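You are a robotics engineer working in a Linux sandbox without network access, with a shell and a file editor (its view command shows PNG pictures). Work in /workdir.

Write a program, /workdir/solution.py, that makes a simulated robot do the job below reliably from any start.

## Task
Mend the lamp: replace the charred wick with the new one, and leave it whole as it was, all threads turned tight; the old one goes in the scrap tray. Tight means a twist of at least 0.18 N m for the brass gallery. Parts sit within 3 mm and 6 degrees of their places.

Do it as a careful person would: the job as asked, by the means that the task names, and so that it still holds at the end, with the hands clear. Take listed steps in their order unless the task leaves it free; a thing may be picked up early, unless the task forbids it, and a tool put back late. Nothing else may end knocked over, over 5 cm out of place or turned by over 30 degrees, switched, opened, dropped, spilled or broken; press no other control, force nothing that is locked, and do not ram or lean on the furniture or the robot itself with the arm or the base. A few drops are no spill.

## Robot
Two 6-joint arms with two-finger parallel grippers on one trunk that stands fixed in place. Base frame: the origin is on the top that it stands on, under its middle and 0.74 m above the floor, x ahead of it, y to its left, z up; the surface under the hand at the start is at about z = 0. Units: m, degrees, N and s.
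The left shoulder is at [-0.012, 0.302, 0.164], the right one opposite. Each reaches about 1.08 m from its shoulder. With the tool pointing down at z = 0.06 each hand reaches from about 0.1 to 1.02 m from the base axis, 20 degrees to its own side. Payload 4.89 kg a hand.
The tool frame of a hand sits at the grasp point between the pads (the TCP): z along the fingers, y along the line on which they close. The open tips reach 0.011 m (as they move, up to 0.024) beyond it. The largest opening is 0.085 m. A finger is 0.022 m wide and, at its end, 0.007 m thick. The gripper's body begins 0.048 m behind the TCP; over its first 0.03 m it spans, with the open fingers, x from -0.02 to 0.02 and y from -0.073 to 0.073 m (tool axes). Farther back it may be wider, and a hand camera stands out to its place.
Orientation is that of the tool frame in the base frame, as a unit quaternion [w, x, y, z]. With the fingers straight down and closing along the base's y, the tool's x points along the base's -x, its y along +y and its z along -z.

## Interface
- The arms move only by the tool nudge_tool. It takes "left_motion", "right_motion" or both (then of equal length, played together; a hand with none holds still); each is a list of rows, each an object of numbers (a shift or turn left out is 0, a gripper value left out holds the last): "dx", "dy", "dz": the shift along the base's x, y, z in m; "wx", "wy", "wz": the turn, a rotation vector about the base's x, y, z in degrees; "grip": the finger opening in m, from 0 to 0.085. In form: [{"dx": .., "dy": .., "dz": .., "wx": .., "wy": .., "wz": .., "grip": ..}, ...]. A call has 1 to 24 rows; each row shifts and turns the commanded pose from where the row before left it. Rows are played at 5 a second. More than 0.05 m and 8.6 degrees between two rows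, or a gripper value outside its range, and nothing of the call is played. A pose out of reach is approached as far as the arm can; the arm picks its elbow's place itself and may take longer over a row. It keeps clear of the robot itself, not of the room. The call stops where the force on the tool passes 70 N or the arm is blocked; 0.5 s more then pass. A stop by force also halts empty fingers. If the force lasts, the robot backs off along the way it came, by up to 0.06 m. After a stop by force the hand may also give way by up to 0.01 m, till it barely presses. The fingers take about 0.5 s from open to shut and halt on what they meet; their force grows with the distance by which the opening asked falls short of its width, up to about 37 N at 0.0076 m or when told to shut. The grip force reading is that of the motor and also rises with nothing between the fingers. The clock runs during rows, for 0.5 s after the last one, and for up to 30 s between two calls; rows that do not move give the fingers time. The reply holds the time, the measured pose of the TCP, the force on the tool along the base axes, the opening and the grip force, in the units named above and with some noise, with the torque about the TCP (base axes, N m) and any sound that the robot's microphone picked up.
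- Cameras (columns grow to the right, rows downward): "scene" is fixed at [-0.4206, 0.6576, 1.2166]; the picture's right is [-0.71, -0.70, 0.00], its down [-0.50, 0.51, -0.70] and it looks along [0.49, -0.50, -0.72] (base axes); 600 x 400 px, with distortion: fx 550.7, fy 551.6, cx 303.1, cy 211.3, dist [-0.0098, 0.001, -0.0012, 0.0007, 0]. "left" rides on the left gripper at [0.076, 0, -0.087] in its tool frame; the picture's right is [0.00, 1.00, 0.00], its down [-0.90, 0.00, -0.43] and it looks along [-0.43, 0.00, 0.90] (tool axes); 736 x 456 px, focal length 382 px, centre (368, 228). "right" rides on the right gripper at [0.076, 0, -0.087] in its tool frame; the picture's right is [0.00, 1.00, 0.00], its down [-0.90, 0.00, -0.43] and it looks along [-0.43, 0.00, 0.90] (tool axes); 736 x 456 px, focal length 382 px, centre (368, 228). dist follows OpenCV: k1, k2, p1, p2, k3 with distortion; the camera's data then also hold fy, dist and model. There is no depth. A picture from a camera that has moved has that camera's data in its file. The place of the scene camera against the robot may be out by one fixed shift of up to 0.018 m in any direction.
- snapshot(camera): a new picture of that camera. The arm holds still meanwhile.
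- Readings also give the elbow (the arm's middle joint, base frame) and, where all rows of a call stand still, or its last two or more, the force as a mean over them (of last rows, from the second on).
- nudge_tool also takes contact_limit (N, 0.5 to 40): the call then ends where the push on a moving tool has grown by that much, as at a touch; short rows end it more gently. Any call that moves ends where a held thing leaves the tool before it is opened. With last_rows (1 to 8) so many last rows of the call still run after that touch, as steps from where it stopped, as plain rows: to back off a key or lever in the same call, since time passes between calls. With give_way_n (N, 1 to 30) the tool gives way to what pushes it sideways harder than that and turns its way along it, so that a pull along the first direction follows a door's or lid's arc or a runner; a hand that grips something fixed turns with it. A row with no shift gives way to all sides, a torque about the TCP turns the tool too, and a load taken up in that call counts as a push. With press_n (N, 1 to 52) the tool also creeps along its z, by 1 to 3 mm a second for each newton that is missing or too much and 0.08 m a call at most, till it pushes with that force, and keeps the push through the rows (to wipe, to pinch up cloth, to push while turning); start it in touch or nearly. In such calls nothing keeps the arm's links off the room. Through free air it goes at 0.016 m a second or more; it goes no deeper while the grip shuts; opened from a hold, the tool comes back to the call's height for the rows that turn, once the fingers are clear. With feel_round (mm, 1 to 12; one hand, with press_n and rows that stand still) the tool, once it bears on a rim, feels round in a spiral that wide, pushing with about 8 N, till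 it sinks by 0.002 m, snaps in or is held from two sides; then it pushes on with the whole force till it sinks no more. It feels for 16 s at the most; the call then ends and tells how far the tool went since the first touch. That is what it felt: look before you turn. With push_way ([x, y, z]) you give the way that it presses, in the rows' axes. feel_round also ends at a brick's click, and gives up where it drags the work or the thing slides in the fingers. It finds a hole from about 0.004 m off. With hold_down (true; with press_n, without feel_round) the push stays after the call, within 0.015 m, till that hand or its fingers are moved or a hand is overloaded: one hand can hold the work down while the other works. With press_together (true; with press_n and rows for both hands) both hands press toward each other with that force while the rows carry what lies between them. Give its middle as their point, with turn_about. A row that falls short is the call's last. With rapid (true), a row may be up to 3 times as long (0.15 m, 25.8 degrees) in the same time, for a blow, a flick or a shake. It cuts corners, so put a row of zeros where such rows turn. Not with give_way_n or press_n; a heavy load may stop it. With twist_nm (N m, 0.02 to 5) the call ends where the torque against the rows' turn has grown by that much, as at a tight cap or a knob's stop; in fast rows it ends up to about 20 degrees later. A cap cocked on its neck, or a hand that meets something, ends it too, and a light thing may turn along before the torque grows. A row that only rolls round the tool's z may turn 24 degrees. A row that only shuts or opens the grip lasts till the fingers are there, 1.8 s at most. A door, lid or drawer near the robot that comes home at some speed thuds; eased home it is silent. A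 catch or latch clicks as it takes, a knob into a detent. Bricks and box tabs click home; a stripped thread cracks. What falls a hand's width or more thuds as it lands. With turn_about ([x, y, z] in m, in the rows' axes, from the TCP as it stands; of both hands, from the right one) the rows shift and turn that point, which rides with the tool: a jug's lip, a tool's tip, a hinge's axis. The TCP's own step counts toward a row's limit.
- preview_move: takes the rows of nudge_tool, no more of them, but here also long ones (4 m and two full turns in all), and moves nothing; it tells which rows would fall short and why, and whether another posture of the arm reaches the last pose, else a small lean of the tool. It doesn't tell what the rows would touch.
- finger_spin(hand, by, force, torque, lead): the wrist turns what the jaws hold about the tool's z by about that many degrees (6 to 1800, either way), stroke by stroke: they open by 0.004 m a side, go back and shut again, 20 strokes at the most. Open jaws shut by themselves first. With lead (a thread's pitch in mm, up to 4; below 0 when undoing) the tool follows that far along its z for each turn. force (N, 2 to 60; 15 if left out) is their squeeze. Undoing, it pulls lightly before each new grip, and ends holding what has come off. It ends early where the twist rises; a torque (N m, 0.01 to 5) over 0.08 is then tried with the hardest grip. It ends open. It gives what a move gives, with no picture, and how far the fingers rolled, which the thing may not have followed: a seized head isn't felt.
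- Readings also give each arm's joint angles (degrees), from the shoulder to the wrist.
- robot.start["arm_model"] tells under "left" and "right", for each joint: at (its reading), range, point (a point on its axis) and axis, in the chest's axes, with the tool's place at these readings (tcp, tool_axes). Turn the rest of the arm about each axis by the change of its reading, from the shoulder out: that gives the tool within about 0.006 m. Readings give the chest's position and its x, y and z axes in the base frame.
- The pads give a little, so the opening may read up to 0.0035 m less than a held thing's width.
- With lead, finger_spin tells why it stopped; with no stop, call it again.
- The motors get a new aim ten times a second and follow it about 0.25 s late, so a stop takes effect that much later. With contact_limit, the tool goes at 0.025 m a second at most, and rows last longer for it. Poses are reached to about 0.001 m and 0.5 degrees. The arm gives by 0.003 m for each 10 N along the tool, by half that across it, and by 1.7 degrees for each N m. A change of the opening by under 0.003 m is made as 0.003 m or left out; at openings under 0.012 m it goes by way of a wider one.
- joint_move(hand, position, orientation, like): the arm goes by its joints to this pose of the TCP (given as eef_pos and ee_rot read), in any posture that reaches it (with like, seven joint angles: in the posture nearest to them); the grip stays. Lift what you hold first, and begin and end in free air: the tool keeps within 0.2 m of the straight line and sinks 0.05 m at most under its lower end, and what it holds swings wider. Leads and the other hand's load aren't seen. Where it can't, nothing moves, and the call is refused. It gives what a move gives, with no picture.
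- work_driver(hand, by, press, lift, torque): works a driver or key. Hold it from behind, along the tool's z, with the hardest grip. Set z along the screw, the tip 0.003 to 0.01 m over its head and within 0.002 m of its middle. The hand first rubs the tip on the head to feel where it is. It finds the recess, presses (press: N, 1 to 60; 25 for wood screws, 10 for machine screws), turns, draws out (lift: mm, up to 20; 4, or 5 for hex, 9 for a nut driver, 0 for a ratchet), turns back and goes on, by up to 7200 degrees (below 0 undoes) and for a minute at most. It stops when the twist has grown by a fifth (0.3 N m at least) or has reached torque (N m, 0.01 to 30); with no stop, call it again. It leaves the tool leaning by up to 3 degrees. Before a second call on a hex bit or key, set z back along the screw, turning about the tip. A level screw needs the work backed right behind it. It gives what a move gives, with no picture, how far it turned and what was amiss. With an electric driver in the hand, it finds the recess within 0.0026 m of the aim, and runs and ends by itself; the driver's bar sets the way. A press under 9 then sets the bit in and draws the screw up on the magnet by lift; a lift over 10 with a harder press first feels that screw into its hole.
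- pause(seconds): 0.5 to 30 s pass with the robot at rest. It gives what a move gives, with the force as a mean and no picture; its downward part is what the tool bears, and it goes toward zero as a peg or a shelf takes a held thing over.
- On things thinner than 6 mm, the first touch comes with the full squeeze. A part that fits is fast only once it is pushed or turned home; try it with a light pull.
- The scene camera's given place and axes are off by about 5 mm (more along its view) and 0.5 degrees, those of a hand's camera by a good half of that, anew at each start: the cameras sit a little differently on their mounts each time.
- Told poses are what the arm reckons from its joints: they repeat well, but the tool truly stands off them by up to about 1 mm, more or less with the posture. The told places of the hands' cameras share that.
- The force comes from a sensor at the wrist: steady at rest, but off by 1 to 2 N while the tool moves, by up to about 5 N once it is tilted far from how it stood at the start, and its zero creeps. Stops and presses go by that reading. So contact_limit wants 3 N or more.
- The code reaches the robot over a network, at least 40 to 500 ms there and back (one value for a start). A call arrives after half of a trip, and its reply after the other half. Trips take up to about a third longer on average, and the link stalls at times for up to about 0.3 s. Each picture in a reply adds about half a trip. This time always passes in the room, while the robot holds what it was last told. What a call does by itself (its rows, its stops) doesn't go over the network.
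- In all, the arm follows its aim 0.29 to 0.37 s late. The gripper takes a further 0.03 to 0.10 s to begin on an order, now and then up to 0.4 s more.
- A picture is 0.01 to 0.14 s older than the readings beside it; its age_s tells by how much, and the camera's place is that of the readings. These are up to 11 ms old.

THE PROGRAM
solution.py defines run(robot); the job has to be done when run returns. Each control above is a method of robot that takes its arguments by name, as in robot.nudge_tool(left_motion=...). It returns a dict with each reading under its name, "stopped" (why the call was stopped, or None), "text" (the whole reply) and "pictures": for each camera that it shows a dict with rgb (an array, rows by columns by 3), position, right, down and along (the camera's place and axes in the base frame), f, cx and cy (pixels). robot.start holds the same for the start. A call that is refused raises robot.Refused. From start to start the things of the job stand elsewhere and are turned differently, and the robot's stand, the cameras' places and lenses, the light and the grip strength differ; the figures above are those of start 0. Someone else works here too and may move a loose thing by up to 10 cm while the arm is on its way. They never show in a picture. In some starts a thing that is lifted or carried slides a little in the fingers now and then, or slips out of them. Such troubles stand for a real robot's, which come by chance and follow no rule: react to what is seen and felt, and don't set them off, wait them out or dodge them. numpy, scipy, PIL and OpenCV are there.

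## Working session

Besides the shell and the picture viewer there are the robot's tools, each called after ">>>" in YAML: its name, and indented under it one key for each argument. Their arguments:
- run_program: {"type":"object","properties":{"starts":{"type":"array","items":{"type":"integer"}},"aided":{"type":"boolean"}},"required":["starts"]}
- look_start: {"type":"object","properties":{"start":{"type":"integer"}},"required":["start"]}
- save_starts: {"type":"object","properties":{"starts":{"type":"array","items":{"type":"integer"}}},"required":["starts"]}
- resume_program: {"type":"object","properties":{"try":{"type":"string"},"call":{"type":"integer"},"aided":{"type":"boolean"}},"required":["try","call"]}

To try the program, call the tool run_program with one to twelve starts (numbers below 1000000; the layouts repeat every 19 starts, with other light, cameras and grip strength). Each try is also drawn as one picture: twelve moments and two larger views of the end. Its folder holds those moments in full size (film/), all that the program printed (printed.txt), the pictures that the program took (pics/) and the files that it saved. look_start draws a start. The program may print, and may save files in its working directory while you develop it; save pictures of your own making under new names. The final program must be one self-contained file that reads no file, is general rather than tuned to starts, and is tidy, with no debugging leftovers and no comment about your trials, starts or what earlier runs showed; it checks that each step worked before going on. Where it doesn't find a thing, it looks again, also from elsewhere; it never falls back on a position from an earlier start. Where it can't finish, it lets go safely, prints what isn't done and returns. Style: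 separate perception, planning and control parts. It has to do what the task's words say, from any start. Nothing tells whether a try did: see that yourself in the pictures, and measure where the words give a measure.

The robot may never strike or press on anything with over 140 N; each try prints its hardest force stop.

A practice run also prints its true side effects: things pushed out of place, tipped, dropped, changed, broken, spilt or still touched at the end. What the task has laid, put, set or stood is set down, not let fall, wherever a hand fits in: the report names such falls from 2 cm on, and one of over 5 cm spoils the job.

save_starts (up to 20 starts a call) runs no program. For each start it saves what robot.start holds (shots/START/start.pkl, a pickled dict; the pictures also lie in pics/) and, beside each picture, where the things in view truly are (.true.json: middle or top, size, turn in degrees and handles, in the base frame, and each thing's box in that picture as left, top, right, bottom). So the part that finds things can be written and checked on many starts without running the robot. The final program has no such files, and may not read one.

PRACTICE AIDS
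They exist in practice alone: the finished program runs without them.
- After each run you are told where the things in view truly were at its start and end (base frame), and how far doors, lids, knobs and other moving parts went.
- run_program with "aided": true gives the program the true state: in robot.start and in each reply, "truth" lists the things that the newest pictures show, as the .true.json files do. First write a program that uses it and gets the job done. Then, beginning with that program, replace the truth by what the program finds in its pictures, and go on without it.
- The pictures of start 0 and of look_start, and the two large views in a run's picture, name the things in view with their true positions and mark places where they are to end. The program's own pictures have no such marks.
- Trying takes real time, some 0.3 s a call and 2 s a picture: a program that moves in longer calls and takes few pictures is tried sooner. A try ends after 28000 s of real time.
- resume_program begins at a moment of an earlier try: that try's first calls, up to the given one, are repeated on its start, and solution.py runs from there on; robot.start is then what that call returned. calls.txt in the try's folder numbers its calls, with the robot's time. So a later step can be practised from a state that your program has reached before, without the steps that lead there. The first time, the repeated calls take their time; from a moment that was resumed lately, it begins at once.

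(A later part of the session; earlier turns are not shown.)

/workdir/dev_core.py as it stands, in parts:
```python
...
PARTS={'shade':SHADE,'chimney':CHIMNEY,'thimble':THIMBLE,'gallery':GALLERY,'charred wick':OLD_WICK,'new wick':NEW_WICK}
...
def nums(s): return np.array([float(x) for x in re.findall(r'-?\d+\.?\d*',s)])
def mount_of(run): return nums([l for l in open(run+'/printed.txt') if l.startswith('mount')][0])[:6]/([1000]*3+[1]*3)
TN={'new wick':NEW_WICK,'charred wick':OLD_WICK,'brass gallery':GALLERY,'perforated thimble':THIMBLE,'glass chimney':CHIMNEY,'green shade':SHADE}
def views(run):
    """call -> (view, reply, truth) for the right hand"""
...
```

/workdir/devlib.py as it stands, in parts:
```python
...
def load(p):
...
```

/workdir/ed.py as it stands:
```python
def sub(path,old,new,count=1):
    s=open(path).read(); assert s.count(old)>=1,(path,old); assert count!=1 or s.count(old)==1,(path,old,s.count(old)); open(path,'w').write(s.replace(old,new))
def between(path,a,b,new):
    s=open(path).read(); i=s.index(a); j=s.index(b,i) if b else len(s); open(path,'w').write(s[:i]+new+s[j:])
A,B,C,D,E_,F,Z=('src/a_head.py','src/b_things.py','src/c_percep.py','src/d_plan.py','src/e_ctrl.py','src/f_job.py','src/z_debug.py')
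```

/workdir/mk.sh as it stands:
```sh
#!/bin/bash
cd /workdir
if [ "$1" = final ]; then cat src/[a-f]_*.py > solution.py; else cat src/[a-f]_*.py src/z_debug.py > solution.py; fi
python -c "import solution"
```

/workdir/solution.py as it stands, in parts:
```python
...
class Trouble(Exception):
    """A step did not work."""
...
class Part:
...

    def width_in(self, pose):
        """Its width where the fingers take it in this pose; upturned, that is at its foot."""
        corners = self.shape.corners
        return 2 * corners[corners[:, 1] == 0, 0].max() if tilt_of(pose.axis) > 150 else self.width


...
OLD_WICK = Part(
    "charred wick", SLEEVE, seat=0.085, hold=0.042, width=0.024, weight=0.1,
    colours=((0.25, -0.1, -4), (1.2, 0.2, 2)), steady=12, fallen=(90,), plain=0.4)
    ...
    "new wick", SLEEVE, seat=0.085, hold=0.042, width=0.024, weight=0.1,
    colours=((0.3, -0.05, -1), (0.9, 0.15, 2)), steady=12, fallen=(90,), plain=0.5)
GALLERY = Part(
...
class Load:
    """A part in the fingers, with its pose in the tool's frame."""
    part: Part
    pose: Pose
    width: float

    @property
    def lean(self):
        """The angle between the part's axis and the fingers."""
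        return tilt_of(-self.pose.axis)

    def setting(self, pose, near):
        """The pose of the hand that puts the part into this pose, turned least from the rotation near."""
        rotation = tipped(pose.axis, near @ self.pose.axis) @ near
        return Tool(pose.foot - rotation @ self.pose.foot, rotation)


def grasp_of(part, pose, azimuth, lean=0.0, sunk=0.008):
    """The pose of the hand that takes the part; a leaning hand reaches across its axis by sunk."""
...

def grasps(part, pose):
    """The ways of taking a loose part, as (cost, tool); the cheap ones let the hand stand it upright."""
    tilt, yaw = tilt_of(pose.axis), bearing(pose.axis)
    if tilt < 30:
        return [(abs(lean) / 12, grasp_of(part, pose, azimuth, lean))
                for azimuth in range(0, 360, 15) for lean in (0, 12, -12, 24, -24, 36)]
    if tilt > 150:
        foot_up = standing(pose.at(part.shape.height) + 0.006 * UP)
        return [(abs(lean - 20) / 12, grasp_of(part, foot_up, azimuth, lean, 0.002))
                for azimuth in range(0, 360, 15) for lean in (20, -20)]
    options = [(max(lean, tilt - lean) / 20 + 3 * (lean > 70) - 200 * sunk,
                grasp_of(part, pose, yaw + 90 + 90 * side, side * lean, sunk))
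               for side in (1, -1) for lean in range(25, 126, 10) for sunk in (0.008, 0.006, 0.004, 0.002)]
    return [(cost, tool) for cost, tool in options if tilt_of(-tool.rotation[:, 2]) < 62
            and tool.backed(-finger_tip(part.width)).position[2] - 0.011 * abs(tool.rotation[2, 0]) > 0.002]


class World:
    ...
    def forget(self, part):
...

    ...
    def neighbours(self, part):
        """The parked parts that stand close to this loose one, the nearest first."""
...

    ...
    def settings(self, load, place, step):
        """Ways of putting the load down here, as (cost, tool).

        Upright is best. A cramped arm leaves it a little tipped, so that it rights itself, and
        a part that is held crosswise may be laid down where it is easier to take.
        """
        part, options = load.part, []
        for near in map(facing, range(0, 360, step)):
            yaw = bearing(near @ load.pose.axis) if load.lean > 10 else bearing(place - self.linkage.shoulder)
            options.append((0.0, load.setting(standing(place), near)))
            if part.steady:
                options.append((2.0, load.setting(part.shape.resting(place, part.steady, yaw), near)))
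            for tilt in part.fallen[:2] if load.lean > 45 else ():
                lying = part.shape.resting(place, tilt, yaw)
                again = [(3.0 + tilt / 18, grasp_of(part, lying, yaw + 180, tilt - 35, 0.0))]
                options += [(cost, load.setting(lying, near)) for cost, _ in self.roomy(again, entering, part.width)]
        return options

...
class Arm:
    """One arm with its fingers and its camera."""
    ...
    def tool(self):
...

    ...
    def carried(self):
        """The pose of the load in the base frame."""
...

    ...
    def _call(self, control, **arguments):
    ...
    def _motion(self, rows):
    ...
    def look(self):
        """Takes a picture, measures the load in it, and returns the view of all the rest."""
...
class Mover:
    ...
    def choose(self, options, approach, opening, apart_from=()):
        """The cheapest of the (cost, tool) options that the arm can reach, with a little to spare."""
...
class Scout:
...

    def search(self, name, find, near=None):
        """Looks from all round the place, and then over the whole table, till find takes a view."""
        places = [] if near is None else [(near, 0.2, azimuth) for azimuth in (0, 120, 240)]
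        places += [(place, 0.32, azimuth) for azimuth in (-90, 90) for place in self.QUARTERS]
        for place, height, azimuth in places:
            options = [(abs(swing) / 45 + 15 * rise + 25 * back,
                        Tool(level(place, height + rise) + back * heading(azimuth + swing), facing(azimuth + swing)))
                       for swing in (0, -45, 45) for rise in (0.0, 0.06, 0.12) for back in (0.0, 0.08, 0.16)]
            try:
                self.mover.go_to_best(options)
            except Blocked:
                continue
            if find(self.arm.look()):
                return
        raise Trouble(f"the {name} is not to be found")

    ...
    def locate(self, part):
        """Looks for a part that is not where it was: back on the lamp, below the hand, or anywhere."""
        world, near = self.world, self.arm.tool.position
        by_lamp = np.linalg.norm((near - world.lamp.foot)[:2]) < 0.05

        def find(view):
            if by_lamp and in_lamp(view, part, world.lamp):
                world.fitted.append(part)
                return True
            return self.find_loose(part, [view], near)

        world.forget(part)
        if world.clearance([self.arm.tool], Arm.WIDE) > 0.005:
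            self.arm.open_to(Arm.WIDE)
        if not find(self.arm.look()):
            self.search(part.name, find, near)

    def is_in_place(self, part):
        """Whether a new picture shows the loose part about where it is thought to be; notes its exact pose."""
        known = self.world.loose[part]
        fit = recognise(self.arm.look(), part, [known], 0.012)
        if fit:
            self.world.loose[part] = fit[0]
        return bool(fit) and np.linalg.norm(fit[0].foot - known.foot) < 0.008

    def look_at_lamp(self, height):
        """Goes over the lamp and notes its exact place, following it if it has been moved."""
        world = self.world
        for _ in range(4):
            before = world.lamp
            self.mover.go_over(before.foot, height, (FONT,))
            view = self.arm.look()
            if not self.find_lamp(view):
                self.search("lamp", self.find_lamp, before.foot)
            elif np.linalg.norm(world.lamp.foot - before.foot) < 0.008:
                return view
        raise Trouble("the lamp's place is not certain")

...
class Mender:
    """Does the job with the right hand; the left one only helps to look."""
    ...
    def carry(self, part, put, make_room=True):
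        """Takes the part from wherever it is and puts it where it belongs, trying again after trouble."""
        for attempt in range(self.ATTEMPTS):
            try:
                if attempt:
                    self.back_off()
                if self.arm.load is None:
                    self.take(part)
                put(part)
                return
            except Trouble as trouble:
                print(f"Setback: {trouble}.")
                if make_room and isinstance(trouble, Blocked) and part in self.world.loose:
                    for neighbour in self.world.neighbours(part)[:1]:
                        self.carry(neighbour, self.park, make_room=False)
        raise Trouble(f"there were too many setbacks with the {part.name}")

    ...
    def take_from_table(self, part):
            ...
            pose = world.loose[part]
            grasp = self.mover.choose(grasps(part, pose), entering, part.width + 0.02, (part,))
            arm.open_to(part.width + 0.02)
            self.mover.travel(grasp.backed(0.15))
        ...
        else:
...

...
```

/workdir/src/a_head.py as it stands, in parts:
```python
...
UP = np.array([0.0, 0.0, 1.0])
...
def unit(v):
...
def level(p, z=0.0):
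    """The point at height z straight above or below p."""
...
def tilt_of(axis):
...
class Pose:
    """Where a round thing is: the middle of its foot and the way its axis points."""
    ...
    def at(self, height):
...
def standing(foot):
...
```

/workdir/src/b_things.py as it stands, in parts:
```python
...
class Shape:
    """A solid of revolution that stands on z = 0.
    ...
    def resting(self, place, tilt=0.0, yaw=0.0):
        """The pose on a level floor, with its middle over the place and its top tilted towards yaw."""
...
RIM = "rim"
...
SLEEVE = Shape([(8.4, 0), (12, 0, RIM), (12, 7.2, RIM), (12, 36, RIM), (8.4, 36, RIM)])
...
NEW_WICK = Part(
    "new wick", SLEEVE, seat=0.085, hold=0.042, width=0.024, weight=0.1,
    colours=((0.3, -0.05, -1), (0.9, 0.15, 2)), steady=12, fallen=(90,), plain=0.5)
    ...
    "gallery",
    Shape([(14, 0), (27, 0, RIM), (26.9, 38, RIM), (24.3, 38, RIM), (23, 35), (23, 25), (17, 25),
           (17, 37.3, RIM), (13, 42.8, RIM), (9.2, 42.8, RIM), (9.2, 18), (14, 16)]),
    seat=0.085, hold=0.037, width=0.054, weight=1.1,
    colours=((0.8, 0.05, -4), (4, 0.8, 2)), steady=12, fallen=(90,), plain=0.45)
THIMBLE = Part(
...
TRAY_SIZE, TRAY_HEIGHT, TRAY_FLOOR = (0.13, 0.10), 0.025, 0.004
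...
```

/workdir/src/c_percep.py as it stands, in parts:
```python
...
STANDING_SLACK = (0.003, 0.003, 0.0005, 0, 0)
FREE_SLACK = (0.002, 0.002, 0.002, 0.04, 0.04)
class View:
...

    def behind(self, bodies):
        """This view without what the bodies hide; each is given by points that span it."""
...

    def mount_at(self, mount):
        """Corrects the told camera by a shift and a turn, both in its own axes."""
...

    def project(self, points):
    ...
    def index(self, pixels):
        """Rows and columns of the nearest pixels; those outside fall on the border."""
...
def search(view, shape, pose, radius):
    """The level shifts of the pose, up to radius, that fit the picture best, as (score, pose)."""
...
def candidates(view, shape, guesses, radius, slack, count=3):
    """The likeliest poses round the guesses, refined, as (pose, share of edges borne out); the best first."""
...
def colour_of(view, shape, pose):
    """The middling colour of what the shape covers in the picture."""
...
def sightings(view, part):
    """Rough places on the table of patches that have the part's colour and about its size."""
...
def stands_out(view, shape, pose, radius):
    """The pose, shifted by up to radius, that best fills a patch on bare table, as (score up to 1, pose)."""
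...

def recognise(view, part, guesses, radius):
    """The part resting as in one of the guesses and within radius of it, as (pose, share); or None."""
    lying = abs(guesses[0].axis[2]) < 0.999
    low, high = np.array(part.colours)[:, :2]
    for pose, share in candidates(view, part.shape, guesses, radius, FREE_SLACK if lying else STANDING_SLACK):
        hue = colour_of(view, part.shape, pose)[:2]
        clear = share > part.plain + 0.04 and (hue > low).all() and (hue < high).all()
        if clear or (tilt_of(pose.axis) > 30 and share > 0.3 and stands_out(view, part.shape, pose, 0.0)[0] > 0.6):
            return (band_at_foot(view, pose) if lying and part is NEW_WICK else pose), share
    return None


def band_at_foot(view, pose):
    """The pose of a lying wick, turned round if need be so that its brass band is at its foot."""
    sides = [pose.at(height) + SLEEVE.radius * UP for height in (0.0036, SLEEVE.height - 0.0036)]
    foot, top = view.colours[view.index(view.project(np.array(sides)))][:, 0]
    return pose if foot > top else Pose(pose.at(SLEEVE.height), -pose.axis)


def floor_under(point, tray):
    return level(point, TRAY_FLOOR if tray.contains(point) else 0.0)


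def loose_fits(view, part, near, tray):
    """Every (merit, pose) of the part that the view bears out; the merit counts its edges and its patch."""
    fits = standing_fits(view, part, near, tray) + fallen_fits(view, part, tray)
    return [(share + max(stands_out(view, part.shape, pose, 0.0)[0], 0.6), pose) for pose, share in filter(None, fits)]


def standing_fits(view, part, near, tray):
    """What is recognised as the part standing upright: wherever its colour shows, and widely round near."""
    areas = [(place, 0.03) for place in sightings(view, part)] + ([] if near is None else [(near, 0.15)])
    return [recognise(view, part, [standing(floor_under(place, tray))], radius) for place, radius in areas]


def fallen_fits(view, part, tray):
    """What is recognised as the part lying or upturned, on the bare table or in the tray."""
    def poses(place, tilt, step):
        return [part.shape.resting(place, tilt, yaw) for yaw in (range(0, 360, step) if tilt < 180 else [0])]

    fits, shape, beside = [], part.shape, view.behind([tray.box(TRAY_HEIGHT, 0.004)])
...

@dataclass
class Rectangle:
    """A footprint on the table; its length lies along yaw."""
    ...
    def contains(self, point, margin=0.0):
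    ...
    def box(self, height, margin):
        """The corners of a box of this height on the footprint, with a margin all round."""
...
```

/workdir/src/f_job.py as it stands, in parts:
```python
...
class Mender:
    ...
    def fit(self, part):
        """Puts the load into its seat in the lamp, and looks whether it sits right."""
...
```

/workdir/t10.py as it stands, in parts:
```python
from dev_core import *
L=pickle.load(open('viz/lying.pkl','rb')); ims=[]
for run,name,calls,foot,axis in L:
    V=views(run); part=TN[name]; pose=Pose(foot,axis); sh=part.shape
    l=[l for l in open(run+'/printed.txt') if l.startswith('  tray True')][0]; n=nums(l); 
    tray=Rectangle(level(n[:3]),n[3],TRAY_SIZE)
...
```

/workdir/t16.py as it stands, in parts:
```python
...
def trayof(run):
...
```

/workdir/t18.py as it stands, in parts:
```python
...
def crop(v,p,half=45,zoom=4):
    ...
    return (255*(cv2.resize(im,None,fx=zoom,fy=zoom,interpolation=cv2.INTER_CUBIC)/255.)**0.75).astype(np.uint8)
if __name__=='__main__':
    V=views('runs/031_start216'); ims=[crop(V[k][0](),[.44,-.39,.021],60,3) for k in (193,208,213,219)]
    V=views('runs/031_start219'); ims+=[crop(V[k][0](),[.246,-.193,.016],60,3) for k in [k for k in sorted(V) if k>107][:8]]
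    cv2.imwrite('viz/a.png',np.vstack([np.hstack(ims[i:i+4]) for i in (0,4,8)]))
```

View /workdir/viz/a.png

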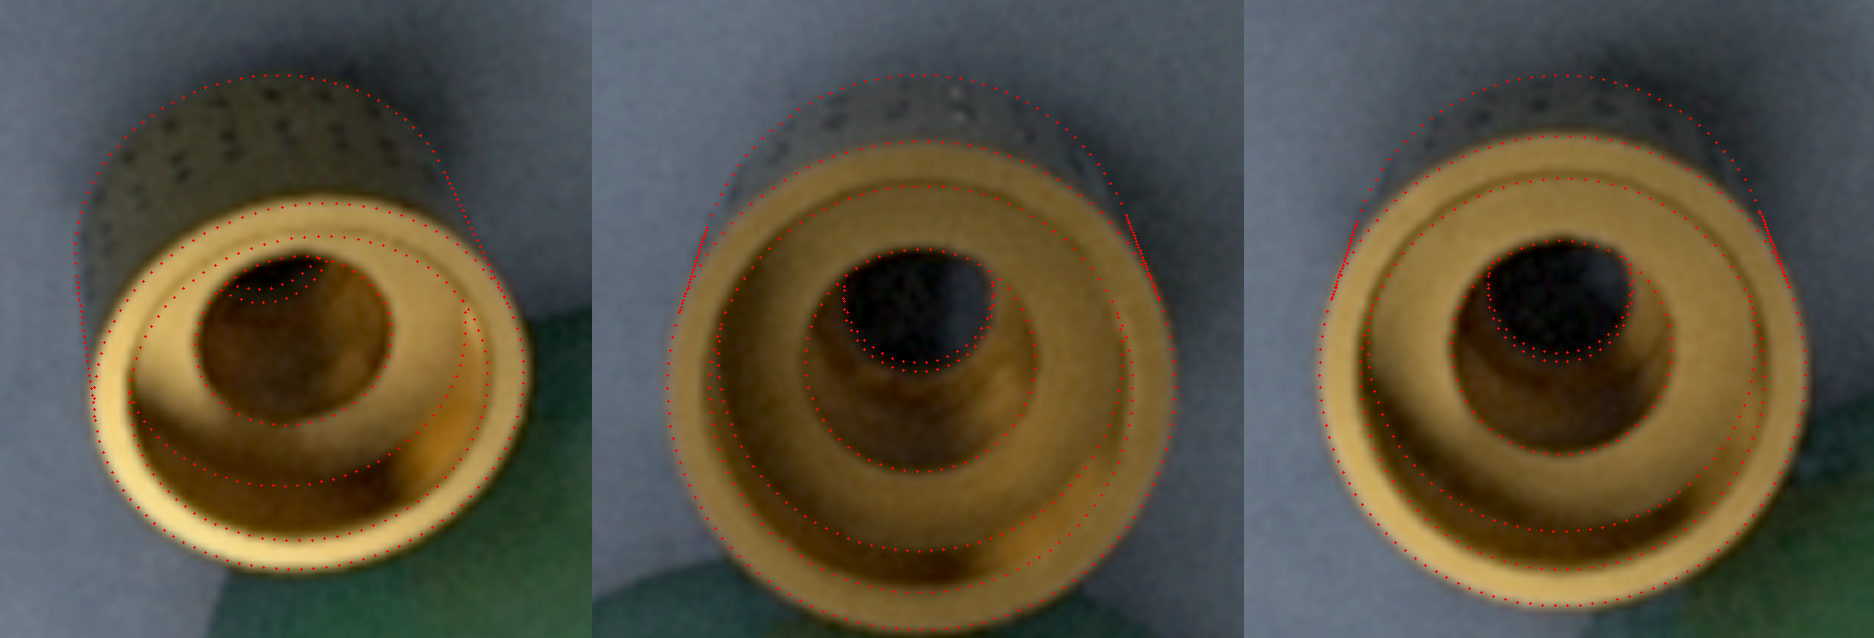

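```bash
cd /workdir; cp -r src src_bak_031; cat > t20.py <<'EOF'
from t18 import *
from t16 import trayof
ims=[]
for run,ks in (('runs/031_start219',(112,117)),('runs/031_start217',None),('runs/027_start97',None),('runs/031_start215',None)):
    V=views(run); tray=trayof(run)
    if ks is None:
        ks=[k for k in sorted(V) if (lambda v:v.open[v.index(v.project(tray.middle))])(V[k][0]())]; ks=[ks[0],ks[len(ks)*2//3]]
    for k in ks:
        v=V[k][0](); corners=tray.box(TRAY_HEIGHT,-0.007); floor=corners[::2]+TRAY_FLOOR*UP
        def poly(p):
            m=np.zeros_like(v.open); cv2.fillConvexPoly(m,cv2.convexHull(v.project(p).astype(np.int32)),1); return m
        m=poly(floor)&poly(corners[1::2])&v.open; c=np.median(v.colours[m>0],axis=0); d=v.colours-c
        px=v.project(tray.box(TRAY_HEIGHT,0.01)); lo=np.maximum(px.min(0).astype(int),0); hi=px.max(0).astype(int)
        a=v.rgb[:,:,::-1].copy(); cv2.drawContours(a,cv2.findContours(m,0,1)[0],-1,(0,0,255))
        b=np.clip(128+np.dstack([d[...,2]*300]*3),0,255).astype(np.uint8); e=np.clip(128+np.dstack([d[...,0]*600]*3),0,255).astype(np.uint8)
        ims.append(np.vstack([cv2.resize(x[lo[1]:hi[1],lo[0]:hi[0]],(240,220)) for x in (a,b,e)])); print(run,k,c)
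cv2.imwrite('viz/a.png',np.hstack(ims))
EOF
python t20.py
```

```text
runs/031_start219 112 [0.29 0.01 0.65]
runs/031_start219 117 [0.3  0.02 0.53]
runs/031_start217 11 [0.33 0.02 0.09]
runs/031_start217 238 [0.32 0.02 0.1 ]
runs/027_start97 11 [0.31 0.02 0.24]
runs/027_start97 366 [0.31 0.02 0.26]
runs/031_start215 2 [0.3  0.02 0.46]
runs/031_start215 163 [0.3  0.01 0.61]
```

View /workdir/viz/a.png

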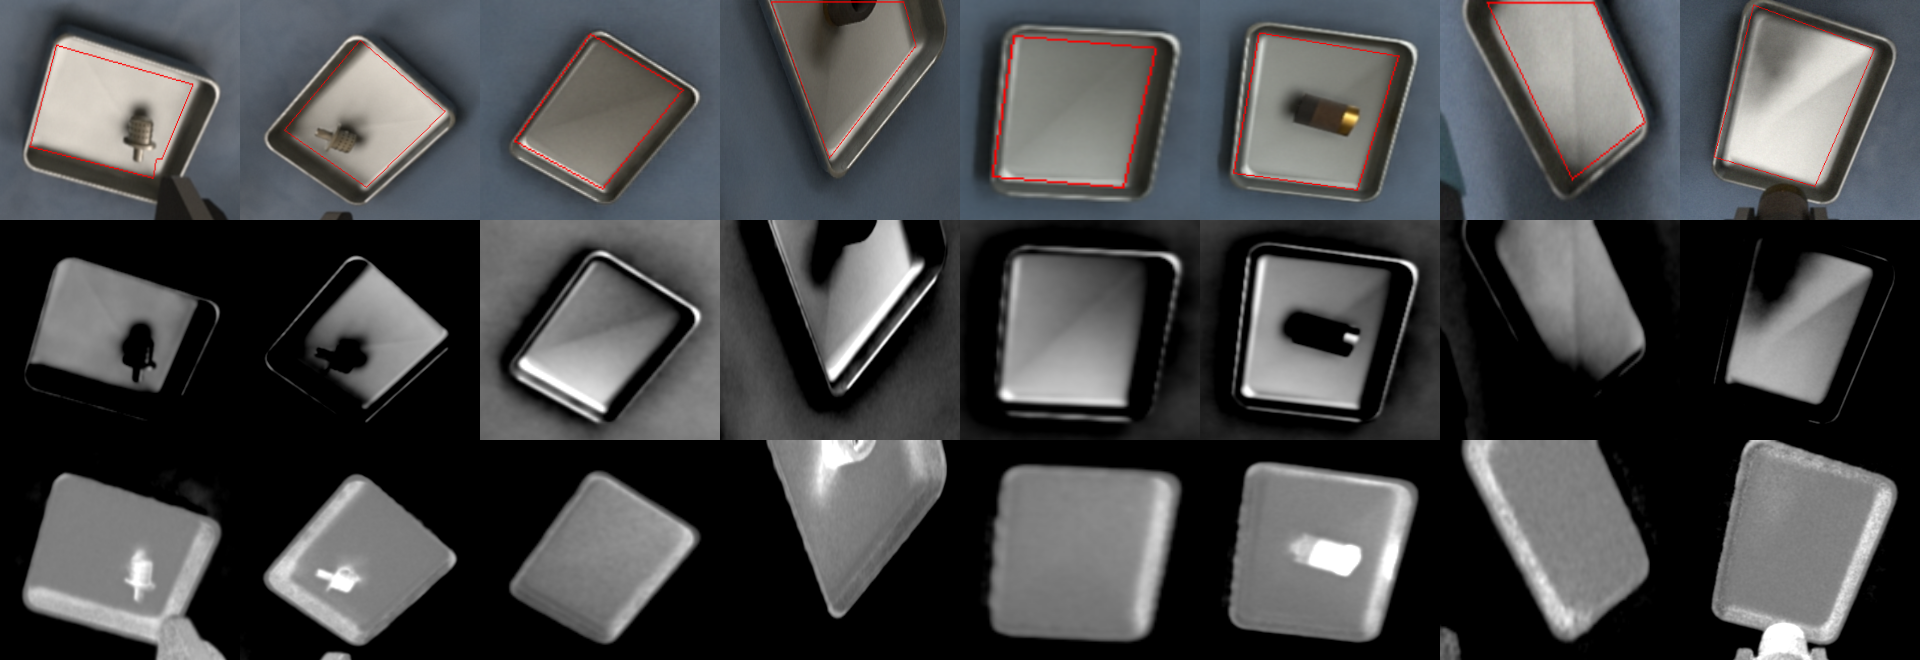

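```bash
cd /workdir; cat > e1.py <<'EOF'
from ed import *
between(C,"    def behind(self, bodies):","    def mount_at(",'''    def covered_by(self, points):
        """The pixels of the body that these points span."""
        return cv2.fillConvexPoly(np.zeros_like(self.open), cv2.convexHull(self.project(points).astype(np.int32)), 1)

    def behind(self, bodies):
        """This view without what the bodies hide; each is given by points that span it."""
        view = copy.copy(self)
        for points in bodies:
            view.open = view.open & ~self.covered_by(points)
        return view

    def into_tray(self, tray):
        """This view without the tray's walls, and with its empty floor made to look like bare table."""
        view, inner = self.behind([tray.box(TRAY_HEIGHT, 0.004)]), tray.box(TRAY_HEIGHT, -0.006)
        floor = self.open & self.covered_by(inner[::2] + TRAY_FLOOR * UP) & self.covered_by(inner[1::2])
        if floor.any():
            warmth = self.colours[..., 0]
            empty = (floor > 0) & (warmth < np.percentile(warmth[floor > 0], 30) + 0.08)
            view.open, view.bare, view.colours = view.open | floor, self.bare | empty, self.colours * ~empty[..., None]
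        return view

''')
between(C,"def recognise(view","@dataclass\nclass Rectangle",'''def recognise(view, part, guesses, radius):
    """The part resting as in one of the guesses and within radius of it, as (pose, share); or None."""
    lying = abs(guesses[0].axis[2]) < 0.999
    low, high = np.array(part.colours)[:, :2]
    for pose, share in candidates(view, part.shape, guesses, radius, FREE_SLACK if lying else STANDING_SLACK):
        hue = colour_of(view, part.shape, pose)[:2]
        clear = share > part.plain + 0.04 and (hue > low).all() and (hue < high).all()
        if clear or (tilt_of(pose.axis) > 30 and share > 0.3 and stands_out(view, part.shape, pose, 0.0)[0] > 0.6):
            return (band_at_foot(view, pose) if part is NEW_WICK else pose), share
    return None


def band_at_foot(view, pose):
    """The pose of a wick, turned round if its brass band shows at the other end."""
    towards = view.eye - pose.at(SLEEVE.height / 2)
    outwards = unit(towards - (towards @ pose.axis) * pose.axis)
    sides = [pose.at(height) + SLEEVE.radius * outwards for height in (0.0036, SLEEVE.height - 0.0036)]
    foot, top = view.colours[view.index(view.project(np.array(sides)))][:, 0]
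    return Pose(pose.at(SLEEVE.height), -pose.axis) if top > foot + 0.15 else pose


def floor_under(point, tray):
    return level(point, TRAY_FLOOR if tray.contains(point) else 0.0)


def loose_fits(view, part, near, tray):
    """Every (merit, pose) in which the view shows the part; the merit counts its edges and its patch.

    The part is looked for standing and fallen wherever its colour shows, and standing widely round near.
    """
    shape, inside = part.shape, view.into_tray(tray)
    fits = [] if near is None else [recognise(inside, part, [standing(level(near))], 0.15)]
    for place in sightings(inside, part):
        floor = floor_under(place, tray)
        fits.append(recognise(view if floor[2] else inside, part, [standing(floor)], 0.03))
        for tilt in part.fallen:
            poses = [shape.resting(floor, tilt, yaw) for yaw in range(0, 360 if tilt < 180 else 1, 4)]
            ranked = sorted((stands_out(inside, shape, pose, 0.02) for pose in poses), key=lambda fit: -fit[0])
            if ranked[0][0] > 0.5:
                fits.append(recognise(inside, part, [pose for _, pose in ranked[:6]], 0.005))
    return [(share + max(stands_out(inside, shape, pose, 0.0)[0], 0.6), pose) for pose, share in filter(None, fits)]


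''')
sub(B,'''    Shape([(14, 0), (27, 0, RIM), (26.9, 38, RIM), (24.3, 38, RIM), (23, 35), (23, 25), (17, 25),
           (17, 37.3, RIM), (13, 42.8, RIM), (9.2, 42.8, RIM), (9.2, 18), (14, 16)]),''','''    Shape([(22.5, 0, RIM), (27, 0, RIM), (26.9, 38, RIM), (24.3, 38, RIM), (23, 35), (23, 25), (17, 25),
           (17, 37.3, RIM), (13, 42.8, RIM), (9.2, 42.8, RIM), (9.2, 38), (12.8, 36), (12.8, 12.5, RIM),
           (22.5, 12.5, RIM)]),''')
sub(B,"(4, 0.8, 2)), steady=12, fallen=(90,)","(4, 0.8, 2)), steady=12, fallen=(90, 180)")
EOF
python e1.py; cat > t16.py <<'EOF'
from dev_core import *
def trayof(run):
    l=[l for l in open(run+'/printed.txt') if l.startswith('  tray True')][0]; n=nums(l); return Rectangle(level(n[:3]),n[3],TRAY_SIZE)
def show(tag,v,part,tray,near,usenear=True):
    sh=part.shape; t=time.process_time(); F=[(q,round(tilt_of(p.axis)),round(1000*np.linalg.norm((p.at(sh.height/2)-near)[:2]))) for q,p in loose_fits(v,part,near if usenear else None,tray)]
    F.sort(key=lambda f:-f[0])
    print(tag,'eye %.2f'%np.linalg.norm(v.eye-near),'t %.1f'%(time.process_time()-t),' | '.join('%.2f t%d d%d'%f for f in F[:5]),flush=True)
def sees(v,p): return v.open[v.index(v.project(np.array(p)))]
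if __name__=='__main__':
  mode=sys.argv[1]
  if mode=='at':
    run='runs/'+sys.argv[2]; part=PARTS[sys.argv[3]]; p=nums(sys.argv[4]); lo,hi=map(int,sys.argv[5:7]); V=views(run)
    for k in sorted(V):
        if lo<=k<=hi:
            v=V[k][0]()
            if sees(v,p): show('%s %s %d'%(run[-3:],part.name[-7:],k),v,part,trayof(run),p)
  if mode=='ly':
    for run,name,calls,foot,axis in pickle.load(open('viz/lying.pkl','rb')):
        V=views(run); part=TN[name]; pose=Pose(foot,axis)
        for k in calls: show('%s %s t%d %d'%(run[-3:],name[-7:],tilt_of(unit(axis)),k),V[k][0](),part,trayof(run),pose.at(part.shape.height/2))
  if mode=='st':
    for run in sys.argv[3:]:
        V=views(run); L=open(run+'/printed.txt').read().split('\n'); tray=trayof(run); last=0
        for l in L:
            m=re.match(r'   #(\d+)',l)
            if m: last=int(m.group(1))
            if l.startswith('  inplace') and 'True' in l:
                part=[p for n,p in PARTS.items() if n in l][0]
                if not re.search(sys.argv[2],part.name): continue
                k=min(x for x in V if x>last); near=nums(l)[:3]/1000
                show('%s %s %d'%(run[-3:],part.name[-7:],k),V[k][0](),part,tray,near)
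EOF
(python t16.py at 031_start219 thimble '0.246 -0.193 0.016' 107 200;  python t16.py at 031_start216 gallery '0.44 -0.39 0.021' 203 230; python t16.py at 027_start97 'charred wick' '0.347 -0.128 0.016' 150 500; python t16.py at 031_start217 'new wick' '0.011 0.145 0.018' 0 30 ) > viz/o1.txt & python t16.py st 'wick|gallery' runs/031_start21{2,5} runs/031_start220 > viz/o3.txt; wait; cat viz/o1.txt viz/o3.txt
```

```text
219 thimble 112 eye 0.33 t 1.3 1.13 t105 d2 | 1.00 t54 d323 | 0.95 t105 d324
219 thimble 117 eye 0.32 t 1.4 1.24 t105 d1
219 thimble 141 eye 0.47 t 1.0 1.18 t105 d2
219 thimble 145 eye 0.43 t 1.3 1.12 t54 d324 | 1.05 t105 d2
219 thimble 149 eye 0.59 t 1.1 
219 thimble 154 eye 0.45 t 1.4 
219 thimble 158 eye 0.59 t 1.4 1.02 t105 d328
219 thimble 162 eye 0.61 t 1.5 1.14 t0 d326 | 1.08 t54 d319
219 thimble 166 eye 0.53 t 0.7 
219 thimble 170 eye 0.44 t 1.0 
219 thimble 174 eye 0.39 t 1.0 1.18 t105 d1
216 gallery 204 eye 0.25 t 1.1 1.32 t180 d0
216 gallery 208 eye 0.31 t 0.7 1.44 t180 d1
216 gallery 213 eye 0.27 t 0.9 1.45 t180 d0
216 gallery 215 eye 0.27 t 0.9 1.45 t180 d0
216 gallery 219 eye 0.28 t 0.9 1.44 t180 d1 | 1.11 t0 d1
216 gallery 224 eye 0.27 t 0.9 1.41 t180 d0
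216 gallery 226 eye 0.27 t 0.9 1.43 t180 d0
216 gallery 230 eye 0.28 t 0.9 1.47 t180 d0 | 1.09 t0 d0 | 1.09 t0 d1
t97 ed wick 151 eye 0.35 t 1.0 1.47 t0 d364 | 1.11 t0 d114
t97 ed wick 162 eye 0.18 t 1.1 1.50 t90 d79
t97 ed wick 164 eye 0.18 t 1.1 1.47 t91 d79
t97 ed wick 196 eye 0.32 t 0.9 
t97 ed wick 365 eye 0.35 t 0.6 1.19 t90 d78
t97 ed wick 366 eye 0.35 t 0.7 1.21 t90 d79
t97 ed wick 368 eye 0.35 t 0.6 1.17 t90 d78
t97 ed wick 372 eye 0.27 t 0.9 1.36 t90 d78
t97 ed wick 377 eye 0.31 t 0.8 1.38 t90 d79
t97 ed wick 381 eye 0.30 t 0.8 1.39 t90 d78
t97 ed wick 385 eye 0.42 t 1.2 1.28 t90 d79
217 ew wick 13 eye 0.57 t 0.8 1.59 t180 d0
217 ew wick 19 eye 0.48 t 0.7 1.64 t180 d0
217 ew wick 21 eye 0.41 t 0.6 1.58 t0 d1
217 ew wick 23 eye 0.48 t 0.4 1.47 t0 d0
217 ew wick 25 eye 0.41 t 1.5 1.52 t0 d0
217 ew wick 27 eye 0.46 t 1.0 1.72 t180 d0 | 1.71 t180 d0 | 1.00 t90 d1
212 gallery 135 eye 0.20 t 1.8 1.68 t0 d0 | 1.68 t0 d0 | 1.32 t180 d4 | 0.98 t90 d6
212 ed wick 169 eye 0.20 t 1.5 1.64 t0 d1 | 1.58 t0 d0 | 1.07 t90 d1
212 ew wick 174 eye 0.29 t 1.0 1.78 t180 d0 | 1.78 t180 d0 | 1.07 t90 d2
212 ew wick 176 eye 0.20 t 1.5 1.90 t0 d0 | 1.90 t0 d0 | 1.02 t90 d8
212 gallery 201 eye 0.28 t 0.9 1.65 t0 d0 | 1.65 t0 d0 | 1.41 t180 d1 | 0.96 t90 d4
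212 gallery 203 eye 0.20 t 1.9 1.69 t0 d0 | 1.69 t0 d0 | 1.41 t180 d1 | 0.95 t90 d5
212 ed wick 351 eye 0.37 t 0.6 1.63 t0 d0 | 1.63 t0 d1
215 gallery 136 eye 0.20 t 1.9 1.57 t0 d0 | 1.56 t0 d0 | 1.29 t180 d2 | 0.95 t90 d6
215 ed wick 168 eye 0.20 t 1.9 1.39 t0 d1 | 0.93 t89 d5
215 ew wick 174 eye 0.29 t 0.8 1.65 t180 d0 | 1.65 t180 d0 | 1.01 t90 d6
215 ew wick 176 eye 0.20 t 1.3 1.84 t0 d0 | 1.84 t0 d0 | 1.00 t91 d8
215 gallery 201 eye 0.28 t 1.3 1.51 t0 d0 | 1.51 t0 d0 | 1.22 t180 d3 | 1.02 t91 d3
215 gallery 203 eye 0.20 t 1.9 1.58 t0 d0 | 1.58 t0 d0 | 1.34 t180 d2 | 0.99 t90 d6
215 ed wick 359 eye 0.37 t 0.4 1.42 t0 d2 | 1.29 t0 d0
220 gallery 136 eye 0.20 t 1.9 1.66 t0 d0 | 1.66 t0 d0 | 1.27 t180 d4 | 1.02 t90 d5
220 ed wick 176 eye 0.21 t 1.6 1.68 t0 d2 | 1.41 t0 d0
220 ew wick 181 eye 0.29 t 1.0 1.81 t180 d0 | 1.81 t180 d0 | 1.04 t90 d2
220 ew wick 183 eye 0.21 t 1.3 1.87 t0 d0 | 1.87 t0 d0
220 gallery 207 eye 0.29 t 1.2 1.65 t0 d0 | 1.65 t0 d0 | 1.37 t180 d1
220 gallery 209 eye 0.20 t 1.8 1.68 t0 d0 | 1.68 t0 d0 | 1.36 t180 d2
220 ed wick 361 eye 0.37 t 0.8 1.65 t0 d2 | 1.54 t0 d0
```

```bash
cd /workdir; cat > t21.py <<'EOF'
from t18 import *
ims=[]
V=views('runs/031_start212'); ims+=[crop(V[k][0](),[0.203,0.273,0.018],36,5) for k in (174,176)]
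V=views('runs/031_start217'); ims+=[crop(V[k][0](),[0.011,0.145,0.018],18,10) for k in (19,27)]
L=pickle.load(open('viz/lying.pkl','rb'))
for run,name,calls,foot,axis in L:
    if 'wick' in name:
        V=views(run); c=foot+0.018*axis
        ks=sorted(calls,key=lambda k:unit(V[k][0]().eye-c)@axis)
        ims+=[crop(V[k][0](),c,36,5) for k in (ks[0],ks[1])]
ims=ims[:8]
cv2.imwrite('viz/a.png',np.vstack([np.hstack(ims[i:i+4]) for i in (0,4)]))
EOF
python t21.py
```

```text
(no output)
```

View /workdir/viz/a.png

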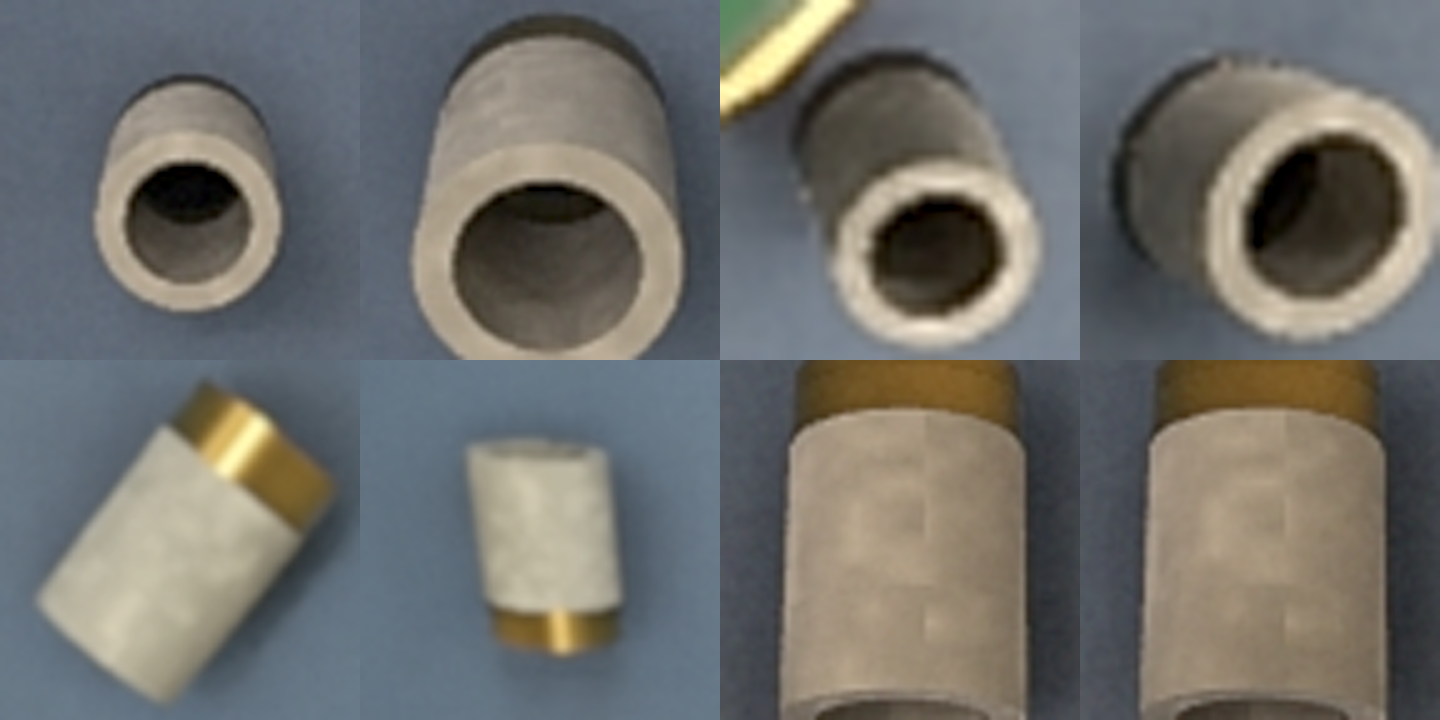

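```bash
cd /workdir; cat > e1.py <<'EOF'
from ed import *
between(C,"def band_at_foot(","def floor_under(",'''def band_at_foot(view, pose):
    """The pose of a new wick, turned round if its brass band shows at the other end."""
    towards = view.eye - pose.at(SLEEVE.height / 2)
    outwards = unit(towards - (towards @ pose.axis) * pose.axis)
    ends = [pose.at(height) + (SLEEVE.radius - 0.002) * outwards for height in (0.0025, SLEEVE.height - 0.0025)]
    foot, top = view.colours[view.index(view.project(np.array(ends)))][:, 0]
    if abs(pose.axis[2]) > 0.9:  # the lower end only mirrors the table
        foot, top = (NEW_WICK.colours[1][0], top) if pose.axis[2] > 0 else (foot, NEW_WICK.colours[1][0])
    return Pose(pose.at(SLEEVE.height), -pose.axis) if top > foot else pose


''')
sub(B,"(0.9, 0.15, 2)), steady=12, fallen=(90,)","(0.9, 0.15, 2)), steady=12, fallen=(90, 180)")
sub(B,'''    def width_in(self, pose):''','''    @property
    def lying(self):
        """The tilts at which it rests on its side."""
        return [tilt for tilt in self.fallen if tilt < 180]

    def width_in(self, pose):''')
sub(D,"part.fallen[:2] if","part.lying if")
sub(D,"def grasps(part, pose):","def grasps(part, pose, floor):")
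between(D,"        foot_up = standing(","    options = [(max(lean",'''        foot_up, lean = standing(pose.at(part.shape.height) + 0.004 * UP), 125 - max(part.lying)
        return [(0.0, grasp_of(part, foot_up, azimuth, side * lean, 0.004))
                for azimuth in range(0, 360, 15) for side in (1, -1)]
''')
sub(D,"- 0.011 * abs(tool.rotation[2, 0]) > 0.002]","- 0.011 * abs(tool.rotation[2, 0]) > floor + 0.002]")
sub(F,'''            grasp = self.mover.choose(grasps(part, pose), entering, part.width + 0.02, (part,))
''','''            floor = floor_under(pose.at(part.shape.height / 2), world.tray)[2]
            grasp = self.mover.choose(grasps(part, pose, floor), entering, part.width + 0.02, (part,))
''')
sub(F,'''    def search(self, name, find, near=None):
        """Looks from all round the place, and then over the whole table, till find takes a view."""
        places = [] if near is None else [(near, 0.2, azimuth) for azimuth in (0, 120, 240)]
''','''    def search(self, name, find, *likely):
        """Looks from all round the likely places, and then over the whole table, till find takes a view."""
        places = [(place, 0.2, azimuth) for place in likely for azimuth in (0, 120, 240)]
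''')
sub(F,"self.search(part.name, find, near)","self.search(part.name, find, near, world.tray.middle)")
sub(F,"fit = recognise(self.arm.look(), part, [known], 0.012)",'''view = self.arm.look()
        fit = recognise(view if tilt_of(known.axis) < 30 else view.into_tray(self.world.tray), part, [known], 0.012)''')
sub(F,'''                if make_room and isinstance(trouble, Blocked) and part in self.world.loose:
                    for neighbour in self.world.neighbours(part)[:1]:
                        self.carry(neighbour, self.park, make_room=False)
''','''                if isinstance(trouble, Blocked) and part in self.world.loose:
                    for neighbour in self.world.neighbours(part)[:1] if make_room else ():
                        self.carry(neighbour, self.park, make_room=False)
                    self.world.forget(part)
''')
EOF
python e1.py; ./mk.sh; cat > drop.py <<'EOF'

_rng=np.random.default_rng(); _drop={'on':None}
_play=Arm.play
def play(self,rows,**o):
    d=_drop['on']
    if d and self.load and self.load.part is d[0] and self.load.part not in _spy[-1].m.world.fitted and self.carried.foot[2]>0.015:
        rows=np.array(rows); far=np.linalg.norm(rows[:,:3],axis=1).cumsum()
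        if far[-1]>d[1]:
            k=int(np.searchsorted(far,d[1])); _drop['on']=None
            if k>18: _play(self,rows[:k-8],**o); rows=rows[k-8:]; k=8
            m=self._motion(rows[:k+4]); m['right_motion'][k]['grip']=min(0.085,self.opening+0.03); name=self.load.part.name; self.load=None
            p=self.aim.position+rows[:max(k-1,0),:3].sum(0)
            self.reply=self._call('nudge_tool',**m); self.aim=self.tool; print('>> DROP',name,'at',p*1000)
            raise Trouble('DROPPED '+name)
        d[1]-=far[-1]
    return _play(self,rows,**o)
Arm.play=play
_carry=Mender.carry
_plan={(p,f) for p in DROPS for f in [_rng.choice(['park','fit']) if p not in(NEW_WICK,OLD_WICK) else 'fit' if p is NEW_WICK else 'scrap']}
def carry(self,part,put,make_room=True):
    if (part,put.__name__) in _plan and make_room:
        _plan.remove((part,put.__name__)); _drop['on']=[part,_rng.uniform(0.02,0.42)]
    _carry(self,part,put,make_room)
Mender.carry=carry
EOF
echo 'DROPS=[GALLERY,THIMBLE,NEW_WICK,OLD_WICK]' >> solution.py; cat drop.py >> solution.py
(python t16.py at 031_start217 'new wick' '0.011 0.145 0.018' 0 30; python t16.py st 'new wick' runs/031_start21{2,5} runs/031_start220 ) > viz/o1.txt & python t16.py ly | grep -v chimney > viz/o3.txt; wait; cat viz/o1.txt viz/o3.txt
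```

```text
217 ew wick 13 eye 0.57 t 0.8 1.59 t0 d0
217 ew wick 19 eye 0.48 t 0.7 1.64 t0 d0
217 ew wick 21 eye 0.41 t 0.7 1.58 t0 d1
217 ew wick 23 eye 0.48 t 0.4 1.47 t0 d0
217 ew wick 25 eye 0.41 t 1.6 1.52 t0 d0
217 ew wick 27 eye 0.46 t 1.0 1.72 t0 d0 | 1.72 t0 d0 | 1.61 t0 d0 | 1.00 t90 d1
212 ew wick 174 eye 0.29 t 1.1 1.78 t0 d0 | 1.78 t0 d0 | 1.68 t0 d0 | 1.06 t90 d2
212 ew wick 176 eye 0.20 t 1.5 1.90 t0 d0 | 1.90 t0 d0 | 1.80 t0 d0 | 1.02 t90 d8
215 ew wick 174 eye 0.29 t 0.8 1.66 t0 d0 | 1.66 t0 d0 | 1.58 t0 d0 | 1.01 t90 d6
215 ew wick 176 eye 0.20 t 1.2 1.84 t0 d0 | 1.84 t0 d0 | 1.75 t0 d0 | 1.00 t91 d8
220 ew wick 181 eye 0.29 t 1.0 1.80 t0 d0 | 1.80 t0 d0 | 1.69 t0 d0 | 1.04 t90 d2
220 ew wick 183 eye 0.21 t 1.3 1.87 t0 d0 | 1.87 t0 d0 | 1.78 t0 d0
t93 ew wick t89 59 eye 0.17 t 1.7 1.74 t90 d1
t93 ew wick t89 61 eye 0.17 t 1.6 1.75 t90 d1
t93 ew wick t89 65 eye 0.29 t 0.9 1.45 t90 d1
t93 ew wick t89 70 eye 0.28 t 0.7 1.60 t90 d0
t93 ew wick t89 74 eye 0.30 t 0.6 1.64 t90 d0
t93 ew wick t89 78 eye 0.44 t 0.7 1.59 t90 d0
t93 ew wick t89 95 eye 0.36 t 0.7 1.80 t90 d0
t93 ew wick t89 100 eye 0.33 t 0.5 1.81 t90 d1
t93 ew wick t89 128 eye 0.30 t 0.6 1.70 t90 d0
t93 thimble t106 197 eye 0.19 t 2.3 1.33 t106 d0 | 1.16 t54 d0 | 0.94 t54 d118
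t93 thimble t106 199 eye 0.19 t 2.2 1.35 t107 d0 | 1.17 t54 d0 | 0.97 t54 d118 | 0.91 t180 d3
t93 thimble t106 204 eye 0.28 t 1.2 1.28 t105 d1
t93 thimble t106 209 eye 0.28 t 1.4 1.25 t105 d0 | 1.21 t54 d0 | 0.99 t180 d4
t93 thimble t106 213 eye 0.28 t 1.1 1.19 t105 d0 | 1.13 t54 d0
t93 thimble t106 217 eye 0.46 t 1.9 1.14 t105 d1 | 0.94 t54 d6 | 0.94 t54 d100
t93 thimble t106 229 eye 0.42 t 1.1 1.28 t105 d1 | 0.95 t54 d6
t93 thimble t106 268 eye 0.22 t 2.4 
t93 thimble t105 289 eye 0.19 t 2.2 0.99 t54 d124
t96 ew wick t89 58 eye 0.19 t 1.1 1.71 t90 d0 | 0.93 t0 d0
t96 ew wick t89 60 eye 0.19 t 1.1 1.68 t90 d0 | 1.03 t0 d7
t96 ew wick t89 98 eye 0.35 t 1.0 1.47 t90 d0
t96 ew wick t89 103 eye 0.34 t 0.9 1.82 t89 d1
t96 ew wick t89 105 eye 0.34 t 0.9 1.80 t90 d1
t96 thimble t102 126 eye 0.20 t 1.7 1.36 t105 d1 | 1.13 t54 d0
t96 thimble t102 128 eye 0.20 t 1.4 1.42 t106 d1 | 1.20 t54 d2
t96 thimble t102 132 eye 0.29 t 0.7 1.30 t105 d1 | 1.02 t54 d2
t96 thimble t102 136 eye 0.29 t 0.7 1.30 t105 d1
t96 thimble t102 140 eye 0.29 t 1.1 1.24 t105 d2
t96 thimble t102 168 eye 0.40 t 2.4 1.27 t105 d1 | 1.21 t105 d529 | 1.20 t54 d529 | 0.94 t180 d5
106 ew wick t89 56 eye 0.18 t 1.2 1.84 t89 d0
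106 ew wick t89 58 eye 0.18 t 1.2 1.79 t89 d0
106 ew wick t89 63 eye 0.28 t 0.7 1.62 t89 d0
106 ew wick t89 68 eye 0.30 t 0.7 1.71 t90 d0 | 0.97 t0 d2
106 ew wick t89 72 eye 0.29 t 0.8 1.64 t90 d0
106 ew wick t89 92 eye 0.28 t 0.8 
106 ew wick t89 97 eye 0.24 t 0.6 
106 thimble t105 142 eye 0.18 t 1.5 1.17 t106 d1 | 1.07 t54 d1
106 thimble t105 144 eye 0.18 t 1.8 1.21 t106 d1 | 1.04 t54 d1
106 thimble t105 149 eye 0.29 t 1.1 1.25 t105 d1 | 1.18 t54 d1
106 thimble t105 153 eye 0.29 t 0.7 1.22 t105 d1
106 thimble t105 157 eye 0.29 t 0.7 1.23 t105 d1
```

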